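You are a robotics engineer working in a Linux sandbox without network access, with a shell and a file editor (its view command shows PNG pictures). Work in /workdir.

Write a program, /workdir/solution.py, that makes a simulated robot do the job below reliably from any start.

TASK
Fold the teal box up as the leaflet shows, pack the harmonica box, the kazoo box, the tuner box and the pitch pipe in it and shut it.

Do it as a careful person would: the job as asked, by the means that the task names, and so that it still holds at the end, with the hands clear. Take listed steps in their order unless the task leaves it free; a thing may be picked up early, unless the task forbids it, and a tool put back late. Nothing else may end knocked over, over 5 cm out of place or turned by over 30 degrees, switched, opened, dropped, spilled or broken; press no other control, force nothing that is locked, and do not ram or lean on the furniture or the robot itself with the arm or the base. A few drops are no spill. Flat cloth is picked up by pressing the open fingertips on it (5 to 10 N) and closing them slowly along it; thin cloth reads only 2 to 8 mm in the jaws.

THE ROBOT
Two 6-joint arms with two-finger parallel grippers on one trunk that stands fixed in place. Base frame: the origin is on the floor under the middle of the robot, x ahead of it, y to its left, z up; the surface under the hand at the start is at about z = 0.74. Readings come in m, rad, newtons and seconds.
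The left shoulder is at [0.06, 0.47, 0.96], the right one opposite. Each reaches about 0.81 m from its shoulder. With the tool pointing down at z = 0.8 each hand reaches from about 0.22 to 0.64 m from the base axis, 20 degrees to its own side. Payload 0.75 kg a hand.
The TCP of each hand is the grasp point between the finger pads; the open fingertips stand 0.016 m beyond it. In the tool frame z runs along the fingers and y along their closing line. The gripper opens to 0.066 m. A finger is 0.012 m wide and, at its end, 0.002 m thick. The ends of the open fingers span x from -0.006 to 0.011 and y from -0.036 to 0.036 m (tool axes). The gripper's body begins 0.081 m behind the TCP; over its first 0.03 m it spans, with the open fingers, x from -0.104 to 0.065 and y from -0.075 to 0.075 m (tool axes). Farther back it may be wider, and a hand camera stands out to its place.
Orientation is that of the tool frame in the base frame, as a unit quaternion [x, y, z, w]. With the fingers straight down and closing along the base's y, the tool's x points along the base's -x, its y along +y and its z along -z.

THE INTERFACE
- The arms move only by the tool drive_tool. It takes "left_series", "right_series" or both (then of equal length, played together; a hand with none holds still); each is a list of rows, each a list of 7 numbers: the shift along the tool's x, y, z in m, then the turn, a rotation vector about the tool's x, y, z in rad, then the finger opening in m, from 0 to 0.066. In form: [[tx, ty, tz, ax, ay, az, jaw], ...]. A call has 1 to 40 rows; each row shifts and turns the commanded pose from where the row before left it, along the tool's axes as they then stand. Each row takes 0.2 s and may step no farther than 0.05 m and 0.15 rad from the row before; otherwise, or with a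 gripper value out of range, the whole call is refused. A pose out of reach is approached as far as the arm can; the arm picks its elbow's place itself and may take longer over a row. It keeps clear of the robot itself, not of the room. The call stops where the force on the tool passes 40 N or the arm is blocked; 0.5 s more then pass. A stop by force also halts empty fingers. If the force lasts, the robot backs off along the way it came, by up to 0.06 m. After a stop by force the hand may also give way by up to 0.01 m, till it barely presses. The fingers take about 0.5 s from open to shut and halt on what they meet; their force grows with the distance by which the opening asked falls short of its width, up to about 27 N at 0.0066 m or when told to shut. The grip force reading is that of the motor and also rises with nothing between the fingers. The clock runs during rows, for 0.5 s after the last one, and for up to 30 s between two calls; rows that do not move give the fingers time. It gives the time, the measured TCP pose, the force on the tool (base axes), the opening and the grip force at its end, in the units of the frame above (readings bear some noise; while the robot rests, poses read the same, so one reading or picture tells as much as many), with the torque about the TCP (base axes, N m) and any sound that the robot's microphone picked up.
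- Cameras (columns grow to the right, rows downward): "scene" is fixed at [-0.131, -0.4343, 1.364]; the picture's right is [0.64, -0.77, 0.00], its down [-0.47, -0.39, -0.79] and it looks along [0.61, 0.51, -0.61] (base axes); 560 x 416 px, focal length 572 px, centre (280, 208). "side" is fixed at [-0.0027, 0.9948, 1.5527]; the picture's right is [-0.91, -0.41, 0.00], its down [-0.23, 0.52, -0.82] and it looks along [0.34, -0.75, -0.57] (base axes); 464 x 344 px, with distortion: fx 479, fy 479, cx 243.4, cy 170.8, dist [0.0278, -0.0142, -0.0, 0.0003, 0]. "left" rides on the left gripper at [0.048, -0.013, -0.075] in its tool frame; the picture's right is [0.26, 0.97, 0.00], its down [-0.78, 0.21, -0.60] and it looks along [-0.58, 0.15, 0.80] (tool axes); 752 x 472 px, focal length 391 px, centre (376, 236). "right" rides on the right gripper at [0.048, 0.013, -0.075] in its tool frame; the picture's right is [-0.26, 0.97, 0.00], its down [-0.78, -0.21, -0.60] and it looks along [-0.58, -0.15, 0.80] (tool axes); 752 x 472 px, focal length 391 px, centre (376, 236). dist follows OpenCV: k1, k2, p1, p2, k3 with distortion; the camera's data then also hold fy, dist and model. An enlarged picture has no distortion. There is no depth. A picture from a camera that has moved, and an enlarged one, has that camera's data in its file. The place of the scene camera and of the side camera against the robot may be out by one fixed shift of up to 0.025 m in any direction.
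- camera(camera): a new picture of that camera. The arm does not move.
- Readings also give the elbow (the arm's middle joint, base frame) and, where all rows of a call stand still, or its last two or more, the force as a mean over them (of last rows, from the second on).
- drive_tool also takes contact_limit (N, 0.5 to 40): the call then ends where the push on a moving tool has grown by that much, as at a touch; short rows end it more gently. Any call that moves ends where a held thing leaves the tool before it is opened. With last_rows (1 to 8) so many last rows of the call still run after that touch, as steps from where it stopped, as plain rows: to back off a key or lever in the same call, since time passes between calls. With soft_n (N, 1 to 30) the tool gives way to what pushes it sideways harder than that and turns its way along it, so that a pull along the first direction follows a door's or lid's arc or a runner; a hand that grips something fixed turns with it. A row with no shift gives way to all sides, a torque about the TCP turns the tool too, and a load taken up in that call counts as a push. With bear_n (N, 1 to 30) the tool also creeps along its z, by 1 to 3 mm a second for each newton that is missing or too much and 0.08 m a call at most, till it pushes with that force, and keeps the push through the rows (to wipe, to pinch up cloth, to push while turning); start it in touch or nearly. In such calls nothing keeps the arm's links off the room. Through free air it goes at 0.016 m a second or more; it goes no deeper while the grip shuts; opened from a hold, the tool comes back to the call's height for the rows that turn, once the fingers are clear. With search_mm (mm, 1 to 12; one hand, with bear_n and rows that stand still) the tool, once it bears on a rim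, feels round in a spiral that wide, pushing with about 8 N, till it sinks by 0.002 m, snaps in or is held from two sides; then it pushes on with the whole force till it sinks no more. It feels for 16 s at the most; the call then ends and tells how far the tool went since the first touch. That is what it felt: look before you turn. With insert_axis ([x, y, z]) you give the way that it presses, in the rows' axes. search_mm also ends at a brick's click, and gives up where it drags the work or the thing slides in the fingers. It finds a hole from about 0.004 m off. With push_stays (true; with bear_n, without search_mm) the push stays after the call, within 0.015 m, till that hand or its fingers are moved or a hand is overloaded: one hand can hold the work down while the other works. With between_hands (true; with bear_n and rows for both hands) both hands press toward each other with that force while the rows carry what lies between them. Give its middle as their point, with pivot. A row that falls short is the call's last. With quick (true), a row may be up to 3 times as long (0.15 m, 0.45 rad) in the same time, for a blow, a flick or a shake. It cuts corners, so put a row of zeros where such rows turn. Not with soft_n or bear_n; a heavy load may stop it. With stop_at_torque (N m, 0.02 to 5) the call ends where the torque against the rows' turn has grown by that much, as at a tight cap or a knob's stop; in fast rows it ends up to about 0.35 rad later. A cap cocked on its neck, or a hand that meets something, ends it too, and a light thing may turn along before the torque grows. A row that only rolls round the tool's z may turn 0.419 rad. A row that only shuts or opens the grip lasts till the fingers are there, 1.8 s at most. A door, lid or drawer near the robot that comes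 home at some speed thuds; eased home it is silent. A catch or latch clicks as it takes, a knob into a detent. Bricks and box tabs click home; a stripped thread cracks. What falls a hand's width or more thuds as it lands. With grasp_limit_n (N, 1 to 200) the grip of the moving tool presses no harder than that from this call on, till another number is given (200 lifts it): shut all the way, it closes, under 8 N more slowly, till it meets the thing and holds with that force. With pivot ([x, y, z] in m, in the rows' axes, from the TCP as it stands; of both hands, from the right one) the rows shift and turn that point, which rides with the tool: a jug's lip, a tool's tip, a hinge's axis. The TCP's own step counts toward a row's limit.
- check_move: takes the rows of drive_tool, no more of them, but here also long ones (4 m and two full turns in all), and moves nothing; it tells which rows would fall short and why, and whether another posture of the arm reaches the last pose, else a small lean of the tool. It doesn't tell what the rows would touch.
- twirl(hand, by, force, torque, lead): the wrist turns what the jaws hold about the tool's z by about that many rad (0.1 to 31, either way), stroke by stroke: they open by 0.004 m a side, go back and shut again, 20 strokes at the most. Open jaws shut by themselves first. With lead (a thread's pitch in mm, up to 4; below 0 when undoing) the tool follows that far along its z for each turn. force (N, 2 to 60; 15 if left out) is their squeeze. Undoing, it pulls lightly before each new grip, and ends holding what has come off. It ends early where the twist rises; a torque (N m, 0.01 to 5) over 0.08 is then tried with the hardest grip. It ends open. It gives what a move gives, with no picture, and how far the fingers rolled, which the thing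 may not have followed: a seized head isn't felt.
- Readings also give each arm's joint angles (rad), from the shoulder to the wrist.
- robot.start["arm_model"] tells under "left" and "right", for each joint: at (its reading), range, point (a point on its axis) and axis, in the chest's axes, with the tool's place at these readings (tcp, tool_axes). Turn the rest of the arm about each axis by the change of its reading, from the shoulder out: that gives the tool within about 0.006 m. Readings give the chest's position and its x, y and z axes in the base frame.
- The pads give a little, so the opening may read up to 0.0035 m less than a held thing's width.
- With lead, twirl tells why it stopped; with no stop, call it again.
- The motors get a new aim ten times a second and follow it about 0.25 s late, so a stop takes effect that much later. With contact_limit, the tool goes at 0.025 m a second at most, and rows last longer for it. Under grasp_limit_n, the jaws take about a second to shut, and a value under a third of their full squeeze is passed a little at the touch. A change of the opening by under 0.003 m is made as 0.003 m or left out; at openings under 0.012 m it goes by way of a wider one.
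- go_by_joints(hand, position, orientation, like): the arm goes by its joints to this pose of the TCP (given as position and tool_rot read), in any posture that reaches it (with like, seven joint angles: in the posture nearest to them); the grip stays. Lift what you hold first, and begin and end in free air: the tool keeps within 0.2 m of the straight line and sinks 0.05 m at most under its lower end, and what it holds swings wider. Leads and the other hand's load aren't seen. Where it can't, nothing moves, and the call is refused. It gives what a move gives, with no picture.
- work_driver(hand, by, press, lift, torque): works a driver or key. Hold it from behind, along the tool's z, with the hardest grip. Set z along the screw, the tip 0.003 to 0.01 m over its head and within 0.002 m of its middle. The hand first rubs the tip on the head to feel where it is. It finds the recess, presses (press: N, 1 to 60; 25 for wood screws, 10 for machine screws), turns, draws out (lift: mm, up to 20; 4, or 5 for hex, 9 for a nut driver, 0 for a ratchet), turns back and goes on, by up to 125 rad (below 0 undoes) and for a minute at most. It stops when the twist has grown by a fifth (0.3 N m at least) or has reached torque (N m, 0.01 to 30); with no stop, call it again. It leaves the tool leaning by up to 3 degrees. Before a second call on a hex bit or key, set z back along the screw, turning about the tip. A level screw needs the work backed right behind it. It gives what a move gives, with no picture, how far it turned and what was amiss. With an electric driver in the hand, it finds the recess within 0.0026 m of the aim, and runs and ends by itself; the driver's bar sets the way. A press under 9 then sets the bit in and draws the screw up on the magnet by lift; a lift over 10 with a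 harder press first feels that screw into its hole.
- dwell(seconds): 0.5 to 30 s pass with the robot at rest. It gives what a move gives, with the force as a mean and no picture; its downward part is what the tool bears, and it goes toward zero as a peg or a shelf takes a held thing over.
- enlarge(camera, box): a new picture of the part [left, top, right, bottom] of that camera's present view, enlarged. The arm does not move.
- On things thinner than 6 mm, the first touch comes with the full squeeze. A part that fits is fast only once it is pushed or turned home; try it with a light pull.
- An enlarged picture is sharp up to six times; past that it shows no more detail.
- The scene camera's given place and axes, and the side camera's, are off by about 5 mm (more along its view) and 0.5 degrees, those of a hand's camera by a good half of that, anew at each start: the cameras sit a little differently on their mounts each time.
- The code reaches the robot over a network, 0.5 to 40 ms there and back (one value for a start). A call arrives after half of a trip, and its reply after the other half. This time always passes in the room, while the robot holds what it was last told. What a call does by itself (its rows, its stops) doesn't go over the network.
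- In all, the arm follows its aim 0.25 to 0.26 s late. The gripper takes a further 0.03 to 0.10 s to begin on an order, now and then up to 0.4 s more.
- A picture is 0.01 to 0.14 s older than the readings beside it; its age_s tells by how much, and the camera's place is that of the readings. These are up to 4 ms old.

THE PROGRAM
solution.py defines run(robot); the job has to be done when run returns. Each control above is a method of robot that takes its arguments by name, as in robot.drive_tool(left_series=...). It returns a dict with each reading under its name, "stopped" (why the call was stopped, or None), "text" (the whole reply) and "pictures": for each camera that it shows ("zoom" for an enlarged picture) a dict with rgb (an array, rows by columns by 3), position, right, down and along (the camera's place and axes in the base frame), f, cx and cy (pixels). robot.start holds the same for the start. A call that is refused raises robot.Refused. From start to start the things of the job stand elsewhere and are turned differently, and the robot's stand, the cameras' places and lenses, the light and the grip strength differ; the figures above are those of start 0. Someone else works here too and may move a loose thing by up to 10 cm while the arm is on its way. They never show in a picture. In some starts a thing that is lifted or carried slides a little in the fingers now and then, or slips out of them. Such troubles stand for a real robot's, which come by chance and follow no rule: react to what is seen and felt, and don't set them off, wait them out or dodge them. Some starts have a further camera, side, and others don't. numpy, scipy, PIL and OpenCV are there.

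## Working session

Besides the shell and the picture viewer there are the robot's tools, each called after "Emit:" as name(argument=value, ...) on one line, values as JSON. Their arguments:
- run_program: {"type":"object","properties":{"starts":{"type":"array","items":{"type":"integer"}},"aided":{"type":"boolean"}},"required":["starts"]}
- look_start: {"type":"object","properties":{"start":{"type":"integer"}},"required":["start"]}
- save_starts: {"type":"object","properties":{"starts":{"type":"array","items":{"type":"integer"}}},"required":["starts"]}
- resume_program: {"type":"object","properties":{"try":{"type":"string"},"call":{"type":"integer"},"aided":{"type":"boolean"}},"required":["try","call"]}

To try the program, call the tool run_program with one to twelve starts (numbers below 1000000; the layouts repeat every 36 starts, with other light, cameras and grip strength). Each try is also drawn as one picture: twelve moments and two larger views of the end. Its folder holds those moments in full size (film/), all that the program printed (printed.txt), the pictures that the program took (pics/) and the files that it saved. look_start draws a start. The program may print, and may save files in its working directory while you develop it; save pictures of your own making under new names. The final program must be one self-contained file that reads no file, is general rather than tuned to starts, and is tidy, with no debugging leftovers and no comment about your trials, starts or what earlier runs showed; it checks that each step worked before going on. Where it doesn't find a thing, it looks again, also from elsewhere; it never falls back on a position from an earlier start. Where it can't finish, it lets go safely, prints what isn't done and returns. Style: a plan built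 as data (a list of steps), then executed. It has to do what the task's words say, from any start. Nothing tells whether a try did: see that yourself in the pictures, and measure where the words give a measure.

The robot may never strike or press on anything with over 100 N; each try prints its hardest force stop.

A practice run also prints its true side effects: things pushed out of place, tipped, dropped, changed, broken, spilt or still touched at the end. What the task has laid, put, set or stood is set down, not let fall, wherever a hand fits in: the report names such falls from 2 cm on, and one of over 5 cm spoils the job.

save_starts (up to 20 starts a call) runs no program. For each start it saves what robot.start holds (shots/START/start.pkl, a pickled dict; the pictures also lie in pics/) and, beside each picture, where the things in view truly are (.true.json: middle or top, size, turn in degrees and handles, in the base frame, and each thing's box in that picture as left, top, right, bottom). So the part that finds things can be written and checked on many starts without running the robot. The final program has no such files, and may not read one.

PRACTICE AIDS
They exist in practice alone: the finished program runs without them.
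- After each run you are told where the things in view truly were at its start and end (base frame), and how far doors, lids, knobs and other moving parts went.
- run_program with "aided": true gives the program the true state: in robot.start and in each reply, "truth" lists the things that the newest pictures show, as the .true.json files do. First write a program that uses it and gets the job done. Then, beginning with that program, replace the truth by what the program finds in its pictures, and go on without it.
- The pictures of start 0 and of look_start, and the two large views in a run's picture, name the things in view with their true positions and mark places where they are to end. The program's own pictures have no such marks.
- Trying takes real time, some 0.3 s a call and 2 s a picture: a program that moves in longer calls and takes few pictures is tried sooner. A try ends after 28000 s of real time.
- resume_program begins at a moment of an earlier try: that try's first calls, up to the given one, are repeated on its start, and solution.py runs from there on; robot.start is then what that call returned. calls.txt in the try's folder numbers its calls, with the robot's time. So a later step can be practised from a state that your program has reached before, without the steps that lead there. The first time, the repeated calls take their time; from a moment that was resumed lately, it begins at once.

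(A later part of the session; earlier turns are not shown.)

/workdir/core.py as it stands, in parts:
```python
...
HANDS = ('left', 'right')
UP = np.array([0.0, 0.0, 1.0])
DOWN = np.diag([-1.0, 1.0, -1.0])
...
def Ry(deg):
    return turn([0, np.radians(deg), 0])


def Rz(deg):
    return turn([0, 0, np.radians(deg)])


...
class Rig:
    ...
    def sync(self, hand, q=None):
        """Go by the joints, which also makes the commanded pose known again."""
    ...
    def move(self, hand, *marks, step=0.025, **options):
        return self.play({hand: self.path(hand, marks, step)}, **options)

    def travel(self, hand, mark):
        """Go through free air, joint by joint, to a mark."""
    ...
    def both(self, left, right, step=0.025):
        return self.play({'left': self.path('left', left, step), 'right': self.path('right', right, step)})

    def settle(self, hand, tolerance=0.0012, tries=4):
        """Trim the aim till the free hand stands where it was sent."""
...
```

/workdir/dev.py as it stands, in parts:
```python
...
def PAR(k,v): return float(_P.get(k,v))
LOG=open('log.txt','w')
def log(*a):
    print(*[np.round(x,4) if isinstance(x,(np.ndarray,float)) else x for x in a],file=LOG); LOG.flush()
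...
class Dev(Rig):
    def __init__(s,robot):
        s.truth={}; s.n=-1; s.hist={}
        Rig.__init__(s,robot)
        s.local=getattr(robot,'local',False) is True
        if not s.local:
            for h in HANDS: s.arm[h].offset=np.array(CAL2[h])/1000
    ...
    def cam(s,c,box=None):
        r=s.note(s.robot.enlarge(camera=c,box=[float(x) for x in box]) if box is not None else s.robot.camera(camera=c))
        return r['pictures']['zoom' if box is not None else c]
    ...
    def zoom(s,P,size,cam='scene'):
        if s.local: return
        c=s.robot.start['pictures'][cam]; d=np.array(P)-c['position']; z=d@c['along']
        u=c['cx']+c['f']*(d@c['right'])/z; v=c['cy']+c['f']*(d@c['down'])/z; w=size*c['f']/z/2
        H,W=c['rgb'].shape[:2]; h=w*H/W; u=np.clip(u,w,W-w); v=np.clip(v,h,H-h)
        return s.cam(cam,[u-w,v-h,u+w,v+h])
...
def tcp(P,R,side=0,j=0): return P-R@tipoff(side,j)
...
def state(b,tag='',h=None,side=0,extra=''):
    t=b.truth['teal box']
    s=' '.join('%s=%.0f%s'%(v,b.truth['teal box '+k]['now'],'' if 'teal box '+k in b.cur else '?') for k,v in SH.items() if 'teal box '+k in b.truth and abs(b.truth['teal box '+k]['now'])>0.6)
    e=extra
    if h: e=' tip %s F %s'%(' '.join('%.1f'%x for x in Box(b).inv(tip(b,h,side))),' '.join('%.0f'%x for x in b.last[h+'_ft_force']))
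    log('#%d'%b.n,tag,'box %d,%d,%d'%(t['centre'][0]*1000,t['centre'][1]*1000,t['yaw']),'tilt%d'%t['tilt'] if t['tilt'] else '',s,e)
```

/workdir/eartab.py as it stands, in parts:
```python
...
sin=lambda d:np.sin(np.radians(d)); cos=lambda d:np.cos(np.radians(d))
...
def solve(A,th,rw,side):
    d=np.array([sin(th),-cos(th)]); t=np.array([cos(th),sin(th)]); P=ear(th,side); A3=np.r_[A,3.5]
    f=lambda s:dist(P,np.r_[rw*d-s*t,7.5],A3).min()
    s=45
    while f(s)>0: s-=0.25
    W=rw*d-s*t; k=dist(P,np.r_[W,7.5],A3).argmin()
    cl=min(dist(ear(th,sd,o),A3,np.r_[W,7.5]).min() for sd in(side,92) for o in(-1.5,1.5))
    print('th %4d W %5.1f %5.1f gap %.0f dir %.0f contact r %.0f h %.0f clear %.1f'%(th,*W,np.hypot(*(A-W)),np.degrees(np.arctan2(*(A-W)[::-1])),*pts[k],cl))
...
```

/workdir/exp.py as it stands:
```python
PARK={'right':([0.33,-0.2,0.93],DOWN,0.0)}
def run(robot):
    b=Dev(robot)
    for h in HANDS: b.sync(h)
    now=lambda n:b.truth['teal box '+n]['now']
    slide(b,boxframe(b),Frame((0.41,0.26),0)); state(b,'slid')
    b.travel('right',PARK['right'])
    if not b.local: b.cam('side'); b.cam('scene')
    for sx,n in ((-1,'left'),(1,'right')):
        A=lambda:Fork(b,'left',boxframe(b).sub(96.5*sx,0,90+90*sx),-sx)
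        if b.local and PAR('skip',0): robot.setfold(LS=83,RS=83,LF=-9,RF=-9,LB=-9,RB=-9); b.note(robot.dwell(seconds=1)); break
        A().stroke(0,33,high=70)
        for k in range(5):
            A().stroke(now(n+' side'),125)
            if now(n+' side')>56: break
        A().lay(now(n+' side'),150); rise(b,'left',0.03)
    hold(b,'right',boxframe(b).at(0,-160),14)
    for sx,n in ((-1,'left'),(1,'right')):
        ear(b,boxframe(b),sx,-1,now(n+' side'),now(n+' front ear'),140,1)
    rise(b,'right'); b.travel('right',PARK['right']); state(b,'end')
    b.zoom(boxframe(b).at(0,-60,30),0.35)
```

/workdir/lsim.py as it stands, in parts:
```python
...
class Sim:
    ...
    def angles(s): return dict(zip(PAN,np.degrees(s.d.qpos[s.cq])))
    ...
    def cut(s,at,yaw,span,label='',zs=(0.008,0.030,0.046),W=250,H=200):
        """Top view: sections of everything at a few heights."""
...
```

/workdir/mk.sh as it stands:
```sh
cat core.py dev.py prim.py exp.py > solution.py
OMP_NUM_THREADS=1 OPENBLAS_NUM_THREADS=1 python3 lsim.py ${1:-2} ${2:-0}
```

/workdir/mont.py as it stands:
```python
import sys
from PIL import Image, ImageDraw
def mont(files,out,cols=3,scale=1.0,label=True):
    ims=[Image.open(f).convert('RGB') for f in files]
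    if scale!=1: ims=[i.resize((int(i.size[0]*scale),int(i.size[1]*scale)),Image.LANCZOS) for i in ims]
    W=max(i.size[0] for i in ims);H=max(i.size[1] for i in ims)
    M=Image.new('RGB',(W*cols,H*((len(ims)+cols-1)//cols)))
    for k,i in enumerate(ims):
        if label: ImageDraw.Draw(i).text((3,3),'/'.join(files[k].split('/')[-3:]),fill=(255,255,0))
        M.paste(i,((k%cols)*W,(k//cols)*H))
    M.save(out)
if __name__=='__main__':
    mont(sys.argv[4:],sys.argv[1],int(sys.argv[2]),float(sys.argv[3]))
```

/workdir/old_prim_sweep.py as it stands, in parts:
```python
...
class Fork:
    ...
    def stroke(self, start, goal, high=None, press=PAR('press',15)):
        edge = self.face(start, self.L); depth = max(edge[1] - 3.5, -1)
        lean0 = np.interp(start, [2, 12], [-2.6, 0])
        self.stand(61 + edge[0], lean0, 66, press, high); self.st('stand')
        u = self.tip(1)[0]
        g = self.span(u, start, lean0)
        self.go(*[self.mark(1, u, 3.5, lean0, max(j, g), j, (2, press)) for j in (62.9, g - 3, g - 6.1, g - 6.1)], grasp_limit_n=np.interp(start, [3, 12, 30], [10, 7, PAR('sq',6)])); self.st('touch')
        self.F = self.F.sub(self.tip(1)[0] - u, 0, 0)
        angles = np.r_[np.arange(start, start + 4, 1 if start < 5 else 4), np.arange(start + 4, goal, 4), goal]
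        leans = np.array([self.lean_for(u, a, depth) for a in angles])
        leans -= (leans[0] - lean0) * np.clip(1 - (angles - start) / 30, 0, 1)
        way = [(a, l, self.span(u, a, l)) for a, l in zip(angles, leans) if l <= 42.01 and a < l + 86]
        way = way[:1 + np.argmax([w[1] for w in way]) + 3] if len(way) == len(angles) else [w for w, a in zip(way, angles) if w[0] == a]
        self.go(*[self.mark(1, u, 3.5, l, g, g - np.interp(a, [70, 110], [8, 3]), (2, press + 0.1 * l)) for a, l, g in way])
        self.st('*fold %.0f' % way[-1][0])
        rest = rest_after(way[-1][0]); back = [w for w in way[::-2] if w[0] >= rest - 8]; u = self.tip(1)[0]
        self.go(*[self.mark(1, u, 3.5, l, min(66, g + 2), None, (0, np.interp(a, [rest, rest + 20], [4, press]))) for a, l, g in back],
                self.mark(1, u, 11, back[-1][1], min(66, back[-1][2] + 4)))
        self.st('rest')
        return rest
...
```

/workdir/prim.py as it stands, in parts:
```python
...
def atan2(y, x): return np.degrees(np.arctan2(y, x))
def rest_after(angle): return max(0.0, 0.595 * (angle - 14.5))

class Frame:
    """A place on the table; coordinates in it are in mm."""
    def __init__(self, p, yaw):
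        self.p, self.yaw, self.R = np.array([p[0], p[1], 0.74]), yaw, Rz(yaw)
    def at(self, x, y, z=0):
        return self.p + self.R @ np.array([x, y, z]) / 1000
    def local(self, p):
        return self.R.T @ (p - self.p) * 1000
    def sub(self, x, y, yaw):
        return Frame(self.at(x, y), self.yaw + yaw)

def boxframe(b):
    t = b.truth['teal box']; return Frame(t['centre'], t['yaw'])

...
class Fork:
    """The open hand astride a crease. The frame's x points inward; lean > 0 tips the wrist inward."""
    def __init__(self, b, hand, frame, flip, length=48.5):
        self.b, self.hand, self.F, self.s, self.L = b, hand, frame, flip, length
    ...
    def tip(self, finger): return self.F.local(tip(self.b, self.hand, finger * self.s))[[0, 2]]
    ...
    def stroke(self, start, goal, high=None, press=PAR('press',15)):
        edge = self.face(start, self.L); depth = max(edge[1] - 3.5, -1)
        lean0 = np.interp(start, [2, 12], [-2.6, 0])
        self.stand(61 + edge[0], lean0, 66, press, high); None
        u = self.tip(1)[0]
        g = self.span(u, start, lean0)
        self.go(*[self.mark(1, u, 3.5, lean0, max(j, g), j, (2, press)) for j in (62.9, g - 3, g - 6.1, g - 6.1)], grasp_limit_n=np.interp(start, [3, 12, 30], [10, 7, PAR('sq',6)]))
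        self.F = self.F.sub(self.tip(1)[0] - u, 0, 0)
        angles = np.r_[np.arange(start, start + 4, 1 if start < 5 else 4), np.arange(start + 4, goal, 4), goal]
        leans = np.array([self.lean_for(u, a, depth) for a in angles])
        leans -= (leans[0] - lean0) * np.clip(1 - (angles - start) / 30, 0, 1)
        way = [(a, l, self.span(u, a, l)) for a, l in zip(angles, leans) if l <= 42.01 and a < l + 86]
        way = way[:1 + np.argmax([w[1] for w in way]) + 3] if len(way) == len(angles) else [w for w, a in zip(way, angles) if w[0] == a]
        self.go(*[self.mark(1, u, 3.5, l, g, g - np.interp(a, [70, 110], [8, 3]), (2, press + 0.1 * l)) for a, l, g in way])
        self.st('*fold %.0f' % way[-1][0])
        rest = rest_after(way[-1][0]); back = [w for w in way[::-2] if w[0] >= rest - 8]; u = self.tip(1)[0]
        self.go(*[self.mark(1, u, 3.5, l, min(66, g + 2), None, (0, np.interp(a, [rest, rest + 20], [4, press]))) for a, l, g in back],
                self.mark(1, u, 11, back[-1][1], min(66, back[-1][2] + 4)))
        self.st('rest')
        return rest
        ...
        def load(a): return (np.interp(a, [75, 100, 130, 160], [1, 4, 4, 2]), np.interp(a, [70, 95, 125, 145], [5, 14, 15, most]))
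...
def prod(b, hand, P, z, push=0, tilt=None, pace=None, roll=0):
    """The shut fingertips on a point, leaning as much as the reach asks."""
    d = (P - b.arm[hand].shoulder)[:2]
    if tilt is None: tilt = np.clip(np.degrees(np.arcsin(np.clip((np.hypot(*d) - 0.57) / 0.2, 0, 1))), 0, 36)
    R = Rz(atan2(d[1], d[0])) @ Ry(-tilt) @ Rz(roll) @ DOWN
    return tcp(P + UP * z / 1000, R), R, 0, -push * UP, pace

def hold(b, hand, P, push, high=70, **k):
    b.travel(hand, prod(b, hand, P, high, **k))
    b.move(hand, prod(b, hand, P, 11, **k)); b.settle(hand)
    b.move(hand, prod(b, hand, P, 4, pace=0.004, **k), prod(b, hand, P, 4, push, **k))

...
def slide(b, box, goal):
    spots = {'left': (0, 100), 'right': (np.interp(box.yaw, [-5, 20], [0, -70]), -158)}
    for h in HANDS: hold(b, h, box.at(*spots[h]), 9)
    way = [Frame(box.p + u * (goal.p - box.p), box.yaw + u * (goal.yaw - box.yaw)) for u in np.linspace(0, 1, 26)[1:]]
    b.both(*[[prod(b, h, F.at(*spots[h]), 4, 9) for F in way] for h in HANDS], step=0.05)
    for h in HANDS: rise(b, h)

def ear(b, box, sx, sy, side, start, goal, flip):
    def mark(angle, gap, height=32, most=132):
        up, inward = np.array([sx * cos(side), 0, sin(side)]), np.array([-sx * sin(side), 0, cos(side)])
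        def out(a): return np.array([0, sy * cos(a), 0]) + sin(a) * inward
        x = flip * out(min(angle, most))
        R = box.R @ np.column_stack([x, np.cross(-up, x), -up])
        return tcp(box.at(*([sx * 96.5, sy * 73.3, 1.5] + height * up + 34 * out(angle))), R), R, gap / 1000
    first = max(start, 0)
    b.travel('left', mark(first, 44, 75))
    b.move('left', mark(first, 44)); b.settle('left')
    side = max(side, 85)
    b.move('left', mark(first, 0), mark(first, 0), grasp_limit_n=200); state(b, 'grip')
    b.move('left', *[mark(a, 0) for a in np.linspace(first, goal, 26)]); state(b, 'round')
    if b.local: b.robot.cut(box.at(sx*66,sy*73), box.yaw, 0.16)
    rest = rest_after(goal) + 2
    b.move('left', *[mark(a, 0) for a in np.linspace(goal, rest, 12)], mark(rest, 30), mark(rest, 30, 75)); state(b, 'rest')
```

```bash
cd /workdir && python3 - <<'E'
s=open('prim.py').read()
s=s[:s.index('\ndef ear(')]
s+='''
PULL_EAR = (37, -66), [(-20, -27, -51), (0, -10, -54), (20, 4, -55), (40, 18, -51.5), (60, 33, -41), (80, 44.5, -25), (100, 51, -14), (115, 52, -3)]
PUSH_EAR = (84, -20), [(40, 20.5, -42), (60, 29, -35.5), (80, 37, -27), (100, 43.5, -15.5), (120, 46, 3), (135, 42, 19), (146, 39.5, 27.5)]

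def sweep(b, box, sx, sy, course, start, goal, flip, high=None, press=PAR('epress', 17)):
    """One finger holds the card down while the other takes the ear round."""
    anchor, table = np.array(course[0], float), np.array(course[1], float).T
    def mark(angle, z=3.5, push=0, pace=None):
        d = anchor - [np.interp(angle, table[0], t) for t in table[1:]]
        gap = min(66, np.hypot(*d))
        R = box.R @ Rz(atan2(-sy * d[1], -sx * d[0])) @ Ry(np.degrees(np.arcsin(4 / gap))) @ Rz(-90 * flip) @ DOWN
        return tcp(box.at(sx * (96.5 - anchor[0]), sy * (73.3 - anchor[1]), z), R, flip, gap / 1000), R, gap / 1000, -push * UP, pace
    first, last = start - 16, rest_after(goal) - 8
    b.travel('left', mark(first, 70))
    b.move('left', mark(first, 11)); b.settle('left')
    b.move('left', mark(first, pace=0.004), mark(first, push=press), grasp_limit_n=200); state(b, 'stand')
    if b.local: b.robot.hook=lambda i: i%7==6 and b.robot.cut(box.at(sx*60,sy*90), box.yaw, 0.16, ' '.join('%.0f'%v for k,v in b.robot.angles().items() if 'side' in k or 'front ear' in k))
    b.move('left', *[mark(a, push=press) for a in np.linspace(first, goal, 30)]); state(b, 'round')
    if b.local: b.robot.hook=None
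    b.move('left', *[mark(a, push=press) for a in np.linspace(goal, last, 12)], mark(last, 11), mark(last, 70)); state(b, 'rest')
'''
open('prim.py','w').write(s)
s=open('exp.py').read()
s=s[:s.index("    hold(b,'right'")]+'''    for sx,n in ((-1,'left'),(1,'right')):
        sweep(b,boxframe(b),sx,-1,PULL_EAR,now(n+' front ear'),115,-sx)
        sweep(b,boxframe(b),sx,-1,PUSH_EAR,now(n+' front ear'),146,-sx)
    b.zoom(boxframe(b).at(0,-60,30),0.35)
'''
open('exp.py','w').write(s)
E
PAR="skip=1" sh mk.sh
```

```text
#15 slid box 410,258,1   
#20 stand box 410,258,1  LS=83 RS=83 LF=-9 RF=-9 LB=-9 RB=-9 WT=-1 IW=1 
#21 round box 426,256,-2  LS=93 RS=83 LF=116 RF=-9 LB=-9 RB=-9 
#22 rest box 429,265,-2  LS=83 RS=83 LF=60 RF=-9 LB=-9 RB=-9 
#27 stand box 429,265,-2  LS=83 RS=83 LF=60 RF=-9 LB=-9 RB=-9 
#28 round box 428,265,-4  LS=90 RS=83 LF=142 RF=-9 LB=-9 RB=-9 
#29 rest box 428,267,-4  LS=83 RS=83 LF=76 RF=-9 LB=-9 RB=-9 
#32 stand box 428,267,-4  LS=83 RS=83 LF=76 RF=-9 LB=-9 RB=-9 WT=-1 IW=1 
#33 round box 389,270,3  LS=83 RS=92 LF=76 RF=85 LB=-9 RB=-9 
#34 rest box 386,277,4  LS=83 RS=83 LF=76 RF=42 LB=-9 RB=-9 
#39 stand box 386,277,4  LS=83 RS=84 LF=76 RF=44 LB=-9 RB=-9 
#40 round box 372,276,12  LS=83 RS=87 LF=76 RF=141 LB=-9 RB=-9 
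#41 rest box 371,281,12  LS=83 RS=83 LF=76 RF=76 LB=-9 RB=-9 
sim 103s real 22s
```

View /workdir/tmp/l.png

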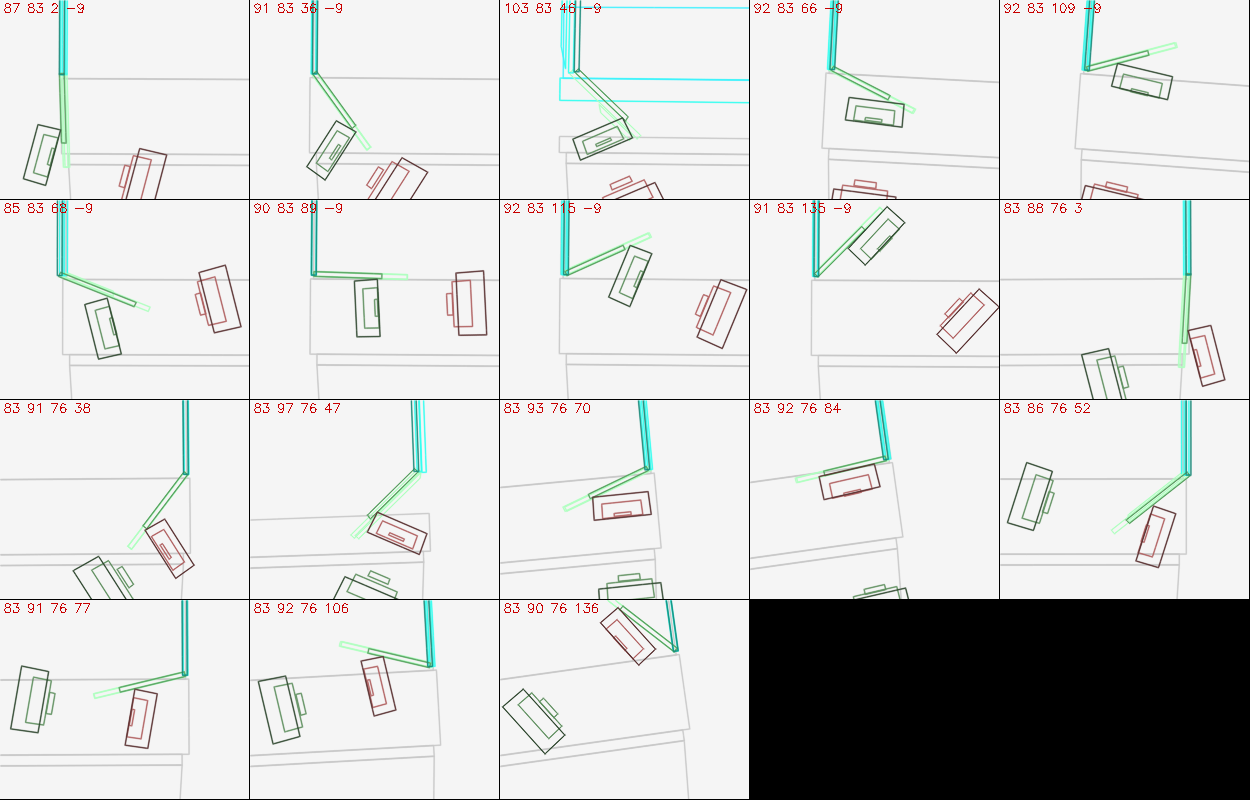

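```bash
cd /workdir && python3 - <<'E'
from eartab import *
for A,T in [((37,-78),[(-12,54,80),(0,52,85),(20,48,88),(40,45,89),(50,43,89),(60,42,89),(70,42,89),(80,42,89),(90,42,88)]),((70,-34),[(10,48,83),(20,47,84),(30,46,85),(40,45,86),(60,43,87),(80,40,88),(100,40,88),(110,42,88),(120,44,87),(135,46,85),(142,46,84)])]:
    print(A)
    for th,rw,sd in T: solve(np.array(A,float),th,rw,sd)
E
```

```text
(37, -78)
th  -12 W -23.2 -50.3 gap 66 dir -25 contact r 35 h 46 clear 51.4
th    0 W -13.2 -52.0 gap 57 dir -27 contact r 35 h 46 clear 39.6
th   20 W  -0.7 -51.3 gap 46 dir -35 contact r 38 h 46 clear 24.9
th   40 W  13.0 -47.8 gap 39 dir -52 contact r 40 h 46 clear 23.8
th   50 W  17.7 -45.8 gap 38 dir -59 contact r 37 h 46 clear 28.3
th   60 W  24.4 -41.8 gap 38 dir -71 contact r 44 h 44 clear 38.9
th   70 W  32.5 -33.6 gap 45 dir -84 contact r 52 h 40 clear 53.2
th   80 W  38.4 -24.0 gap 54 dir -91 contact r 40 h 46 clear 66.0
th   90 W  42.0 -19.0 gap 59 dir -95 contact r 27 h 46 clear 72.8
(70, -34)
th   10 W   2.7 -48.3 gap 69 dir 12 contact r 40 h 46 clear 59.7
th   20 W   8.6 -46.9 gap 63 dir 12 contact r 30 h 46 clear 51.2
th   30 W  13.7 -45.2 gap 57 dir 11 contact r 30 h 46 clear 41.0
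th   40 W  19.2 -42.7 gap 52 dir 10 contact r 32 h 46 clear 31.4
th   60 W  28.1 -37.3 gap 42 dir 5 contact r 35 h 46 clear 16.5
th   80 W  35.8 -27.4 gap 35 dir -11 contact r 40 h 46 clear 14.8
th  100 W  43.3 -15.5 gap 32 dir -35 contact r 45 h 44 clear 32.6
th  110 W  45.5  -2.3 gap 40 dir -52 contact r 55 h 39 clear 49.3
th  120 W  46.0   8.4 gap 49 dir -60 contact r 40 h 46 clear 62.2
th  135 W  46.7  18.4 gap 57 dir -66 contact r 38 h 46 clear 57.9
th  142 W  45.1  23.2 gap 62 dir -66 contact r 40 h 46 clear 57.6
```

```bash
cd /workdir && python3 - <<'E'
s=open('prim.py').read()
i=s.index('PULL_EAR ='); j=s.index('\ndef sweep')
s=s[:i]+'''EAR1 = (37, -78), [(-16, -26, -50), (0, -13, -52), (20, -0.7, -51.3), (40, 13, -47.8), (60, 24.4, -41.8), (66, 29, -37.5)]
EAR2 = (71, -32), [(10, 2.7, -48), (40, 19.2, -42.7), (60, 28.1, -37.3), (80, 35.8, -27.4), (100, 43.3, -15.5), (120, 46, 7), (135, 46.5, 18.4), (144, 44.5, 24.5)]
EAR3 = (84, -20), [(40, 20.5, -42), (60, 29, -35.5), (80, 37, -27), (100, 43.5, -15.5), (120, 46, 3), (135, 42, 19), (146, 39.5, 27.5)]
'''+s[j:]
open('prim.py','w').write(s)
s=open('exp.py').read()
s=s[:s.index("        sweep(b,boxframe")]+'''        sweep(b,boxframe(b),sx,-1,EAR1,now(n+' front ear'),66,-sx)
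        sweep(b,boxframe(b),sx,-1,EAR2,now(n+' front ear'),144,-sx)
        if now(n+' front ear')<72: sweep(b,boxframe(b),sx,-1,EAR3,now(n+' front ear'),146,-sx)
    b.zoom(boxframe(b).at(0,-60,30),0.35)
'''
open('exp.py','w').write(s)
E
PAR="skip=1" sh mk.sh
```

```text
#15 slid box 410,258,1   
#20 stand box 410,258,1  LS=83 RS=83 LF=-9 RF=-9 LB=-9 RB=-9 WT=-1 
#21 round box 420,258,0 tilt2 LS=103 RS=83 FW=-9 BW=2 LF=40 RF=-9 LB=-9 RB=-9 WT=6 
#22 rest box 427,260,-1  LS=83 RS=83 LF=16 RF=-9 LB=-9 RB=-9 
STOP force 44
STOP force 40
#25 stand box 427,260,-2 tilt2 LS=93 RS=83 FW=2 BW=-2 LF=12 RF=-9 LB=-9 RB=-9 LID=-1 
STOP force 42
#26 round box 427,260,-2 tilt2 LS=93 RS=83 FW=2 BW=-2 LF=12 RF=-9 LB=-9 RB=-9 LID=-1 
STOP force 40
#27 rest box 430,286,-3  LS=83 RS=83 LF=16 RF=-9 LB=-9 RB=-9 
#32 stand box 430,285,-3  LS=81 RS=83 LF=12 RF=-9 LB=-9 RB=-9 WT=1 
#33 round box 429,282,-4  LS=83 RS=83 LF=16 RF=-9 LB=-9 RB=-9 
#34 rest box 428,286,-4  LS=83 RS=83 LF=16 RF=-9 LB=-9 RB=-9 
#39 stand box 428,286,-4  LS=83 RS=83 LF=16 RF=-9 LB=-9 RB=-9 
#40 round box 400,281,2 tilt1 LS=83 RS=96 FW=-3 BW=1 LF=16 RF=42 LB=-9 RB=-9 WT=2 
#41 rest box 392,282,3  LS=83 RS=83 LF=16 RF=16 LB=-9 RB=-9 
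STOP force 40
#45 stand box 389,284,2  LS=83 RS=77 LF=16 RF=20 LB=-9 RB=-9 WT=1 
#46 round box 385,281,4  LS=83 RS=87 LF=16 RF=140 LB=-9 RB=-9 WT=1 
#47 rest box 412,295,3  LS=83 RS=76 LF=16 RF=75 LB=-9 RB=-9 
sim 111s real 23s
```

```bash
cd /workdir && sed -i 's/np.r_\[rw\*d-s\*t,7.5\]/np.r_[rw*d-s*t,zw]/; s/np.r_\[W,7.5\]/np.r_[W,zw]/g; s/    d=np.array(\[sin(th),-cos(th)\]); t=/    zw=7.5+7*sin(max(th,0)); d=np.array([sin(th),-cos(th)]); t=/' eartab.py && sed -i 's/^    print(.th %4d.*/&; return (th,round(float(W[0]),1),round(float(W[1]),1))/' eartab.py && python3 - <<'E'
from eartab import *
out=[]
for A,T in [((37,-78),[(-16,54,81),(0,52,83),(20,48,83),(40,45,83),(55,43,83),(70,42,83)]),((71,-32),[(10,48,83),(40,44,83),(60,41,83),(80,39,83),(100,39,83),(120,43,83),(135,45,83),(144,45,83)]),((84,-20),[(40,46,83),(60,43,83),(80,41,83),(100,40,83),(120,42,83),(135,43,83),(146,44,83)])]:
    print(A); out.append((A,[solve(np.array(A,float),*t) for t in T]))
s=open('prim.py').read()
i=s.index('EAR1 ='); j=s.index('\ndef sweep')
s=s[:i]+''.join('EAR%d = %s, %s\n'%(k+1,*o) for k,o in enumerate(out))+s[j:]
s=s.replace("""        gap = min(66, np.hypot(*d))
""","""        higher = 4 + 7 * sin(max(0, angle))
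        gap = min(66, np.hypot(np.hypot(*d), higher))
""").replace("np.arcsin(4 / gap)","np.arcsin(higher / gap)")
open('prim.py','w').write(s)
E
sed -i 's/,66,-sx)/,70,-sx)/' exp.py; PAR="skip=1" sh mk.sh
```

```text
(37, -78)
th  -16 W -24.7 -49.1 gap 68 dir -25 contact r 35 h 46 clear 55.5
th    0 W -14.8 -52.0 gap 58 dir -27 contact r 35 h 46 clear 39.6
th   20 W  -4.7 -52.8 gap 49 dir -31 contact r 40 h 46 clear 24.0
th   40 W  11.3 -49.3 gap 39 dir -48 contact r 40 h 46 clear 21.9
th   55 W  23.2 -41.9 gap 39 dir -69 contact r 51 h 41 clear 33.8
th   70 W  34.1 -29.2 gap 49 dir -87 contact r 58 h 37 clear 52.6
(71, -32)
th   10 W   2.2 -48.4 gap 71 dir 13 contact r 60 h 36 clear 59.8
th   40 W  15.8 -44.2 gap 56 dir 12 contact r 33 h 46 clear 32.6
th   60 W  24.9 -38.9 gap 47 dir 9 contact r 38 h 46 clear 16.8
th   80 W  35.0 -26.0 gap 36 dir -10 contact r 40 h 46 clear 14.2
th  100 W  41.0  -7.8 gap 39 dir -39 contact r 52 h 40 clear 32.6
th  120 W  41.4  14.4 gap 55 dir -57 contact r 40 h 46 clear 59.1
th  135 W  41.2  22.5 gap 62 dir -61 contact r 37 h 46 clear 59.7
th  144 W  39.2  27.1 gap 67 dir -62 contact r 38 h 46 clear 59.7
(84, -20)
th   40 W  19.2 -43.9 gap 69 dir 20 contact r 33 h 46 clear 49.3
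th   60 W  28.0 -37.5 gap 59 dir 17 contact r 37 h 46 clear 31.5
th   80 W  36.8 -27.3 gap 48 dir 9 contact r 46 h 43 clear 21.5
th  100 W  42.5 -10.8 gap 42 dir -13 contact r 46 h 43 clear 28.6
th  120 W  42.6  10.2 gap 51 dir -36 contact r 57 h 38 clear 52.1
th  135 W  36.8  24.0 gap 65 dir -43 contact r 40 h 46 clear 70.0
th  146 W  35.2  29.3 gap 69 dir -45 contact r 33 h 46 clear 71.0
#15 slid box 410,258,1   
#20 stand box 410,258,1  LS=83 RS=83 LF=-9 RF=-9 LB=-9 RB=-9 WT=-1 
#21 round box 409,258,1  LS=92 RS=83 LF=65 RF=-9 LB=-9 RB=-9 
#22 rest box 409,263,0  LS=83 RS=83 LF=30 RF=-9 LB=-9 RB=-9 
#27 stand box 409,263,0  LS=83 RS=83 LF=30 RF=-9 LB=-9 RB=-9 WT=1 
#28 round box 406,262,-1  LS=94 RS=83 LF=143 RF=-9 LB=-9 RB=-9 
#29 rest box 404,267,-1  LS=83 RS=83 LF=77 RF=-9 LB=-9 RB=-9 
#32 stand box 404,267,-1  LS=83 RS=83 LF=77 RF=-9 LB=-9 RB=-9 
#33 round box 389,266,2  LS=83 RS=94 FW=-2 LF=77 RF=60 LB=-9 RB=-9 WT=1 
#34 rest box 387,267,2  LS=83 RS=83 LF=77 RF=27 LB=-9 RB=-9 
#39 stand box 387,267,2  LS=83 RS=83 LF=77 RF=27 LB=-9 RB=-9 WT=1 
#40 round box 386,265,3  LS=83 RS=94 LF=77 RF=146 LB=-9 RB=-9 
#41 rest box 386,274,4  LS=83 RS=83 LF=77 RF=79 LB=-9 RB=-9 
sim 101s real 21s
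```

Emit:
run_program(starts=[2], aided=true)

```text
start 2: the program ran to its end; ended at 296 s after 289 calls; force stops 0; side effects: none; picture: runs/023_start2/film.png
truly, at the start (base frame, m): teal box middle [0.399, 0.106, 0.741], turned 19.0 degrees; harmonica box middle [0.383, -0.19, 0.759], turned -88.0 degrees; teal box inside top [0.398, 0.107, 0.743], turned 19.0 degrees; kazoo box middle [0.456, -0.186, 0.759], turned -85.0 degrees; tuner box middle [0.309, -0.195, 0.759], turned -91.0 degrees; pitch pipe middle [0.533, -0.181, 0.757], turned -86.0 degrees; goods board middle [0.423, -0.188, 0.744], turned -86.0 degrees; teal box left side middle [0.285, 0.066, 0.741], turned to 0.0 degrees (shut 90.0, open 0.0); teal box left front ear middle [0.318, -0.031, 0.741], turned to -0.0 degrees (shut 90.0, open 0.0); teal box left back ear middle [0.252, 0.161, 0.741], turned to 0.0 degrees (shut 90.0, open 0.0); teal box inner wall middle [0.449, -0.041, 0.741], turned to -0.0 degrees (shut 90.0, open 0.0); teal box front wall middle [0.432, 0.01, 0.741], turned to -0.0 degrees (shut 90.0, open 0.0); teal box wall top middle [0.441, -0.016, 0.741], turned to -0.0 degrees (shut 90.0, open 0.0); teal box back wall middle [0.366, 0.201, 0.741], turned to -0.0 degrees (shut 90.0, open 0.0); teal box left lid wing middle [0.229, 0.258, 0.741], turned to 0.0 degrees (shut 90.0, open 0.0); teal box lid middle [0.334, 0.291, 0.741], turned to 0.0 degrees (shut 90.0, open 0.0)
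truly, at the end (base frame, m): teal box middle [0.369, 0.217, 0.742], turned 9.0 degrees; harmonica box middle [0.383, -0.19, 0.759], turned -88.0 degrees; teal box inside top [0.369, 0.218, 0.743], turned 9.0 degrees; kazoo box middle [0.456, -0.186, 0.759], turned -85.0 degrees; tuner box middle [0.309, -0.195, 0.759], turned -91.0 degrees; pitch pipe middle [0.533, -0.181, 0.757], turned -86.0 degrees; teal box front wall middle [0.385, 0.117, 0.741], turned to 0.0 degrees (shut 90.0, open 0.0); teal box wall top middle [0.39, 0.09, 0.742], turned to 0.7 degrees (shut 90.0, open 0.0); teal box inner wall middle [0.394, 0.064, 0.742], turned to 0.1 degrees (shut 90.0, open 0.0); teal box right front ear middle [0.505, 0.135, 0.742], turned to 1.1 degrees (shut 90.0, open 0.0); teal box left front ear middle [0.305, 0.124, 0.773], turned to 74.1 degrees (shut 90.0, open 0.0); teal box right side middle [0.488, 0.236, 0.742], turned to 0.7 degrees (shut 90.0, open 0.0); teal box left side middle [0.266, 0.2, 0.764], turned to 70.8 degrees (shut 90.0, open 0.0); goods board middle [0.423, -0.188, 0.744], turned -86.0 degrees; teal box back wall middle [0.353, 0.316, 0.742], turned to -0.1 degrees (shut 90.0, open 0.0); teal box right back ear middle [0.472, 0.335, 0.742], turned to 1.0 degrees (shut 90.0, open 0.0)
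truly, parts that move: teal box left side turns from 90 (shut) to 0 (open) degrees: 0 at the start, 0 to 146.3 on the way, 70.8 at the end; teal box left front ear turns from 90 (shut) to 0 (open) degrees: -0 at the start, -19.7 to 143.6 on the way, 74.1 at the end; teal box left back ear turns from 90 (shut) to 0 (open) degrees: 0 at the start, -19.9 to 0.1 on the way, -7.6 at the end; teal box inner wall turns from 90 (shut) to 0 (open) degrees: -0 at the start, -0 to 3.1 on the way, 0.1 at the end; teal box front wall turns from 90 (shut) to 0 (open) degrees: -0 at the start, -9.9 to 0.8 on the way, 0 at the end; teal box wall top turns from 90 (shut) to 0 (open) degrees: -0 at the start, -0.3 to 4.3 on the way, 0.7 at the end; teal box back wall turns from 90 (shut) to 0 (open) degrees: -0 at the start, -0.5 to 2.4 on the way, -0.1 at the end; teal box left lid wing turns from 90 (shut) to 0 (open) degrees: 0 at the start, 0 to 0.2 on the way, 0.2 at the end
```

```bash
cd /workdir && d=$(ls -d runs/* | tail -1); echo $d; grep -v 'fold\|^#[0-9]* rest.*gap' $d/log.txt | cut -c1-170; tail -3 $d/printed.txt
```

```text
runs/023_start2
#16 slid box 415,209,13   
#49 *grip box 418,207,13  LS=62 out -21.5,34.6 in -17.1,35.4 gap 4.5 grip 22.7 F -1,3,7
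#50 *swung box 416,207,12  LS=139 LF=-3 LB=-3 out 28.0,26.7 in 30.0,24.9 gap 2.7 grip 22.7 F -10,9,21
#51 *laid box 416,207,12  LS=146 LF=-20 LB=-20 out 25.9,19.1 in 38.2,7.7 gap 16.8 grip 11.3 F -15,14,28
#54 *rest box 410,205,12  LS=81 LF=-7 LB=-8 out -17.6,59.3 in 18.4,59.3 gap 36.0 grip 0.0 F 0,-1,-8
#103 *grip box 367,207,11  LS=80? RS=-1 LF=-7? RF=1 LB=-8? RB=1 out -45.6,2.1 in -45.6,2.1 gap 0.0 grip 18.1 F 7,-5,13
#104 *swung box 363,207,11  LS=80 LF=-7 RF=1 LB=-8 RB=1 out 37.3,4.6 in 37.3,4.6 gap 0.0 grip 18.2 F -1,1,4
#105 *laid box 362,207,11  LS=80 RS=1 LF=-7 RF=1 LB=-8 RB=1 out 32.1,9.2 in 38.5,3.6 gap 8.5 grip 0.1 F -5,1,20
#108 *rest box 360,207,11  LS=80 RS=1 LF=-7? RF=1 LB=-8? RB=1 out -19.5,58.6 in 16.5,58.8 gap 36.0 grip 0.0 F -11,10,-4
#116 stand box 360,207,11  LS=80 RS=1 LF=-7 RF=1 LB=-8 RB=1? 
#117 round box 366,210,10 tilt2 LS=103 RS=1 FW=-10 BW=2 LF=41 RF=1 LB=-8 RB=1? WT=4 IW=3 
#118 rest box 367,213,9  LS=81 RS=1 LF=18 RF=1 LB=-8 RB=1? 
#121 stand box 369,214,9  LS=78 RS=1 LF=20 RF=1 LB=-8 RB=1? IW=1 
#122 round box 371,212,9  LS=79 RS=1 LF=144 RF=1 LB=-8 RB=1? IW=1 
#123 rest box 368,214,9  LS=71 RS=1 LF=74 RF=1 LB=-8 RB=1? IW=1 
#129 stand box 368,214,9  LS=71 RS=1 LF=74 RF=1 LB=-8? RB=1 
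#130 round box 369,214,9  LS=71 RS=1 LF=74 RF=1 LB=-8? RB=1 
#131 rest box 368,216,9  LS=71 RS=1 LF=74 RF=1 LB=-8? RB=1 
#138 stand box 368,215,9  LS=71 RS=1 LF=74 RF=1 LB=-8? RB=1 
#139 round box 369,214,9  LS=71 RS=1 LF=74 RF=1 LB=-8? RB=1 
#140 rest box 369,216,9  LS=71 RS=1 LF=74 RF=1 LB=-8? RB=1 WT=1 
#144 stand box 369,216,9  LS=71 RS=1 LF=74 RF=1 LB=-8? RB=1 WT=1 
#145 round box 370,216,9  LS=71 RS=1 LF=74 RF=1 LB=-8? RB=1 WT=1 
#146 rest box 369,217,9  LS=71 RS=1 LF=74 RF=1 LB=-8? RB=1 WT=1 
```

```bash
cd /workdir && d=runs/023_start2; grep 'fold\|^#[0-9]* rest.*gap' $d/log.txt | cut -c1-150 | head -16; head -20 $d/calls.txt | cut -c1-150; ls $d/pics $d/film; python3 mont.py tmp/m.png 3 1.0 $(ls $d/pics/*.png | grep -v '/000_')
```

```text
#24 *fold 33 box 414,208,13  LS=33 out -38.4,25.0 in 13.2,2.3 gap 56.3 grip 7.4 F -9,12,24
#25 rest box 414,208,13  LS=10 out -53.5,12.2 in 11.4,11.0 gap 65.0 grip 0.0 F 6,-9,-9
#31 *fold 58 box 415,208,13  LS=59 out -28.3,35.6 in 12.2,3.0 gap 52.0 grip 6.6 F -10,14,31
#32 rest box 416,208,13  LS=26 out -51.0,17.4 in 11.9,10.2 gap 63.3 grip 0.1 F 5,-7,-8
#37 *fold 82 box 416,208,13  LS=85 out -15.5,32.2 in 18.1,3.5 gap 44.2 grip 4.9 F -11,12,29
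#38 rest box 417,208,13  LS=43 out -44.1,17.7 in 18.4,11.3 gap 62.8 grip 0.1 F 5,-10,-8
#42 *fold 119 box 417,208,13  LS=120 out 6.2,18.2 in 24.5,2.7 gap 24.0 grip 0.0 F -11,12,28
#43 rest box 418,207,13  LS=61 out -32.8,17.7 in 24.0,10.5 gap 57.3 grip 0.2 F 6,-9,-8
#61 *fold 33 box 403,206,12  LS=81 LF=-7? LB=-8? out -32.3,22.9 in 15.6,2.6 gap 52.0 grip 0.1 F -7,6,7
#62 rest box 401,205,12  LS=81 LF=-7? LB=-8? out -49.4,12.6 in 16.6,12.1 gap 66.0 grip 0.1 F -4,4,-7
#68 *fold 53 box 395,206,12  LS=81 RS=1 LF=-7? LB=-8? out -21.8,32.0 in 14.5,2.9 gap 46.5 grip 0.0 F -2,2,19
#69 rest box 393,206,12  LS=81 RS=1 LF=-7? LB=-8? out -47.7,26.0 in 12.8,11.5 gap 62.2 grip 0.1 F -0,1,-8
#76 *fold 49 box 388,206,12  LS=80 LF=-7? LB=-8? out -26.2,31.6 in 11.3,2.8 gap 47.3 grip 0.0 F -1,-0,19
#77 rest box 388,206,12  LS=80 LF=-7? LB=-8? out -50.4,24.2 in 8.9,12.4 gap 60.5 grip 0.0 F -1,1,-9
#82 *fold 52 box 384,206,12  LS=80 LF=-7? LB=-8? out -24.3,34.6 in 14.7,3.2 gap 50.0 grip 0.0 F -0,-0,24
#83 rest box 384,207,12  LS=80 LF=-7? LB=-8? out -49.3,27.5 in 11.2,12.7 gap 62.2 grip 0.1 F -1,1,-8
1 0.8 s go_by_joints
2 1.6 s go_by_joints
3 1.6 s check_move
4 3.9 s drive_tool
5 4.0 s check_move
6 5.1 s drive_tool
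7 5.1 s check_move
8 5.9 s drive_tool
9 5.9 s check_move
10 6.6 s drive_tool
11 6.7 s check_move
12 8.0 s drive_tool
13 8.0 s check_move
14 10.4 s drive_tool
15 10.4 s check_move
16 11.7 s drive_tool
17 11.8 s check_move
18 12.6 s drive_tool
19 12.6 s check_move
20 13.4 s drive_tool
runs/023_start2/film:
00_0s.png
01_16s.png
02_27s.png
03_57s.png
04_84s.png
05_103s.png
06_122s.png
07_145s.png
08_174s.png
09_220s.png
10_258s.png
11_296s.png

runs/023_start2/pics:
000_left.json
000_left.png
000_right.json
000_right.png
000_scene.json
000_scene.png
000_side.json
000_side.png
038_side.json
038_side.png
039_scene.json
039_scene.png
322_zoom.json
322_zoom.png
```

View /workdir/tmp/m.png

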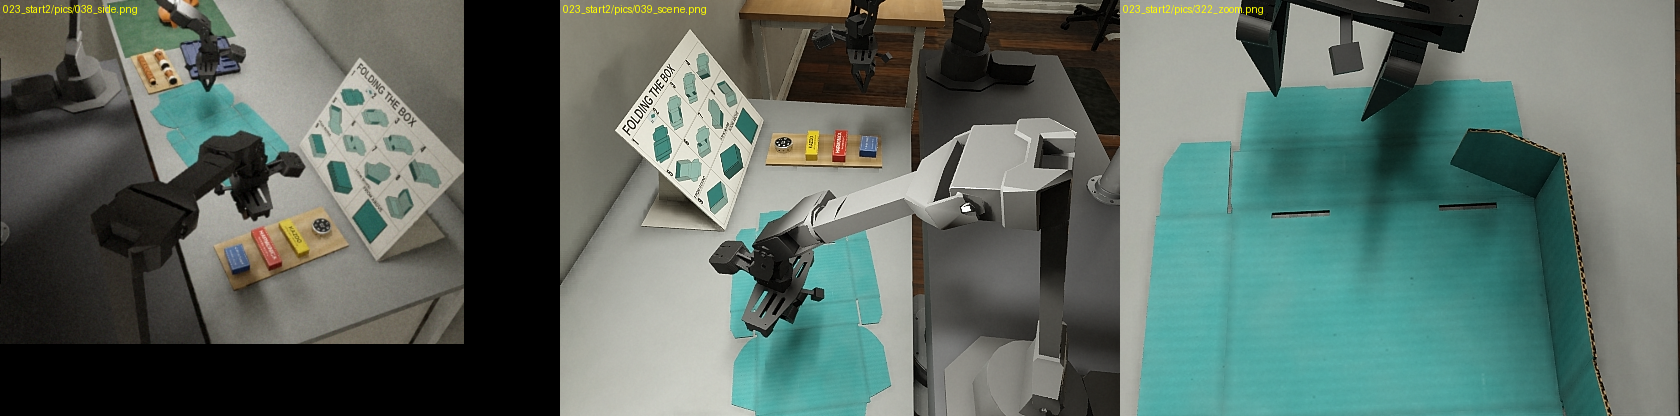

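```bash
cd /workdir && python3 - <<'E'
s=open('dev.py').read()
s=s.replace("""        Rig.__init__(s,robot)
""","""        if 'arm_model' not in robot.start or robot.start['clock']>0:
            st=pickle.load(open('/workdir/shots/%d/start.pkl'%START,'rb'))
            for k in ('arm_model','chest position'): robot.start[k]=st[k]
            if not robot.start.get('pictures'): robot.start['pictures']=st['pictures']
            s.start_pictures=st['pictures']
        else: s.start_pictures=robot.start['pictures']
        Rig.__init__(s,robot)
""").replace("c=s.robot.start['pictures'][cam]","c=s.start_pictures[cam]").replace("log('#%d'%b.n,tag","log('%.1f'%b.last['clock'],tag").replace("LOG=open","START=2\nLOG=open")
open('dev.py','w').write(s)
s=open('prim.py').read()
s=s.replace("press, high); None","press, high); self.st('stand')")
s=s.replace("[10, 7, PAR('sq',6)]))","[10, 7, PAR('sq',6)])); self.st('touch')")
s=s.replace("""    b.both(*[[prod(b, h, F.at(*spots[h]), 4, 9) for F in way] for h in HANDS], step=0.05)
""","""    for i in range(0,25,5):
        b.both(*[[prod(b, h, F.at(*spots[h]), 4, 14) for F in way[i:i+5]] for h in HANDS], step=0.05)
        state(b,'slide',extra=' '.join('%s %s F %s'%(h,boxframe(b).local(tip(b,h)).round(1),np.round(b.last[h+'_ft_force'])) for h in HANDS))
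""").replace("box.at(*spots[h]), 9)","box.at(*spots[h]), 14)")
open('prim.py','w').write(s)
E
cat > exp.py <<'E'
PARK={'right':([0.33,-0.2,0.93],DOWN,0.0)}
def run(robot):
    b=Dev(robot)
    for h in HANDS: b.sync(h)
    now=lambda n:b.truth['teal box '+n]['now']
    slide(b,boxframe(b),Frame((0.41,0.26),0)); state(b,'slid')
    b.travel('right',PARK['right'])
    if not b.local: b.cam('side')
    for sx,n in ((1,'right'),):
        A=lambda:Fork(b,'left',boxframe(b).sub(96.5*sx,0,90+90*sx),-sx)
        A().stroke(0,33,high=70)
        A().stroke(now(n+' side'),125)
E
sh mk.sh >/dev/null; cat > lg.sh <<'E'
d=$(ls -d runs/* | tail -1); echo $d; cut -c1-${1:-190} $d/log.txt; tail -4 $d/printed.txt | cut -c1-300
E
```

```text
(no output)
```

Emit:
run_program(starts=[2], aided=true)

```text
start 2: the program ran to its end; ended at 58 s after 69 calls; force stops 0; side effects: none; picture: runs/024_start2/film.png
truly, at the start (base frame, m): teal box middle [0.399, 0.106, 0.741], turned 19.0 degrees; harmonica box middle [0.383, -0.19, 0.759], turned -88.0 degrees; teal box inside top [0.398, 0.107, 0.743], turned 19.0 degrees; kazoo box middle [0.456, -0.186, 0.759], turned -85.0 degrees; tuner box middle [0.309, -0.195, 0.759], turned -91.0 degrees; pitch pipe middle [0.533, -0.181, 0.757], turned -86.0 degrees; goods board middle [0.423, -0.188, 0.744], turned -86.0 degrees; teal box left side middle [0.285, 0.066, 0.741], turned to 0.0 degrees (shut 90.0, open 0.0); teal box left front ear middle [0.318, -0.031, 0.741], turned to -0.0 degrees (shut 90.0, open 0.0); teal box left back ear middle [0.252, 0.161, 0.741], turned to 0.0 degrees (shut 90.0, open 0.0); teal box inner wall middle [0.449, -0.041, 0.741], turned to -0.0 degrees (shut 90.0,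 open 0.0); teal box front wall middle [0.432, 0.01, 0.741], turned to -0.0 degrees (shut 90.0, open 0.0); teal box wall top middle [0.441, -0.016, 0.741], turned to -0.0 degrees (shut 90.0, open 0.0); teal box back wall middle [0.366, 0.201, 0.741], turned to -0.0 degrees (shut 90.0, open 0.0); teal box left lid wing middle [0.229, 0.258, 0.741], turned to 0.0 degrees (shut 90.0, open 0.0); teal box lid middle [0.334, 0.291, 0.741], turned to 0.0 degrees (shut 90.0, open 0.0)
truly, at the end (base frame, m): teal box middle [0.409, 0.236, 0.741], turned 10.0 degrees; harmonica box middle [0.383, -0.19, 0.759], turned -88.0 degrees; teal box inside top [0.408, 0.237, 0.743], turned 10.0 degrees; kazoo box middle [0.456, -0.186, 0.759], turned -85.0 degrees; tuner box middle [0.309, -0.195, 0.759], turned -91.0 degrees; pitch pipe middle [0.533, -0.181, 0.757], turned -86.0 degrees; teal box right side middle [0.527, 0.258, 0.742], turned to 0.3 degrees (shut 90.0, open 0.0); teal box right front ear middle [0.546, 0.157, 0.742], turned to 0.0 degrees (shut 90.0, open 0.0); teal box right back ear middle [0.509, 0.356, 0.742], turned to 0.2 degrees (shut 90.0, open 0.0); teal box front wall middle [0.427, 0.137, 0.742], turned to 0.2 degrees (shut 90.0, open 0.0); teal box back wall middle [0.39, 0.335, 0.742], turned to 0.0 degrees (shut 90.0, open 0.0); teal box wall top middle [0.432, 0.11, 0.742], turned to -0.3 degrees (shut 90.0, open 0.0); teal box inner wall middle [0.437, 0.083, 0.742], turned to 0.4 degrees (shut 90.0, open 0.0); teal box right lid wing middle [0.481, 0.452, 0.742], turned to 0.2 degrees (shut 90.0, open 0.0); goods board middle [0.423, -0.188, 0.744], turned -86.0 degrees; teal box lid middle [0.373, 0.429, 0.742], turned to -0.0 degrees (shut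 90.0, open 0.0)
truly, parts that move: teal box left side turns from 90 (shut) to 0 (open) degrees: 0 at the start, 0 to 0.2 on the way, 0.2 at the end; teal box left front ear turns from 90 (shut) to 0 (open) degrees: -0 at the start, -0 to -0 on the way, 0 at the end; teal box left back ear turns from 90 (shut) to 0 (open) degrees: 0 at the start, 0 to 0.2 on the way, 0.2 at the end; teal box inner wall turns from 90 (shut) to 0 (open) degrees: -0 at the start, -0 to 0.8 on the way, 0.4 at the end; teal box front wall turns from 90 (shut) to 0 (open) degrees: -0 at the start, -0.1 to 0.3 on the way, 0.2 at the end; teal box wall top turns from 90 (shut) to 0 (open) degrees: -0 at the start, -0.6 to -0 on the way, -0.3 at the end; teal box back wall turns from 90 (shut) to 0 (open) degrees: -0 at the start, -0 to 0.1 on the way, 0 at the end; teal box left lid wing turns from 90 (shut) to 0 (open) degrees: 0 at the start, 0 to 0.2 on the way, 0.2 at the end
```

```bash
cd /workdir && sh lg.sh
```

```text
runs/024_start2
16.1 slide box 402,123,19   left [  0.9 108.    1.9] F [  6. -11.   4.] right [ -66.1 -157.6    3.9] F [ -7. -18.  22.]
17.6 slide box 407,150,18   left [  4.2 112.5   2.2] F [ 6. -9.  3.] right [ -68.6 -156.3    3. ] F [ -5. -20.  21.]
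19.2 slide box 408,182,13   left [  5.2 115.3   1.9] F [ 1. -1. -2.] right [ -77.5 -145.9    3.3] F [2. 2. 6.]
20.8 slide box 413,203,12   left [  7.5 118.7   1.6] F [ 6. -7.  3.] right [ -81.  -135.9    4.4] F [4. 1. 6.]
22.5 slide box 418,232,11  IW=1 left [ 10.7 122.    1.7] F [ 7. -6.  0.] right [ -83.  -133.5    5.3] F [ -8. -24.  30.]
26.0 slid box 418,236,10   
37.4 stand box 418,236,10   out -53.9,-1.6 in 11.4,1.4 gap 65.3 grip 0.1 F 1,-0,21
39.2 touch box 416,236,10   out -46.6,-0.3 in 8.4,2.4 gap 55.0 grip 3.6 F -9,5,3
42.4 *fold 33 box 416,236,10  RS=1 out -36.0,23.6 in 11.1,2.4 gap 51.7 grip 0.1 F -10,8,7
45.3 rest box 415,235,10  RS=1 out -54.9,16.0 in 9.1,15.0 gap 64.0 grip 0.0 F -4,4,-8
49.0 stand box 415,235,10  RS=1 out -51.2,-0.7 in 13.8,2.2 gap 65.0 grip 0.1 F -4,2,22
50.5 touch box 410,235,11   out -44.0,-1.0 in 13.9,1.8 gap 58.0 grip 3.3 F -7,4,5
54.5 *fold 53 box 409,236,11   out -24.7,35.1 in 14.5,3.2 gap 50.5 grip 0.0 F -2,1,19
57.6 rest box 409,236,10   out -49.0,29.7 in 14.1,14.1 gap 65.0 grip 0.1 F -1,2,-6
```

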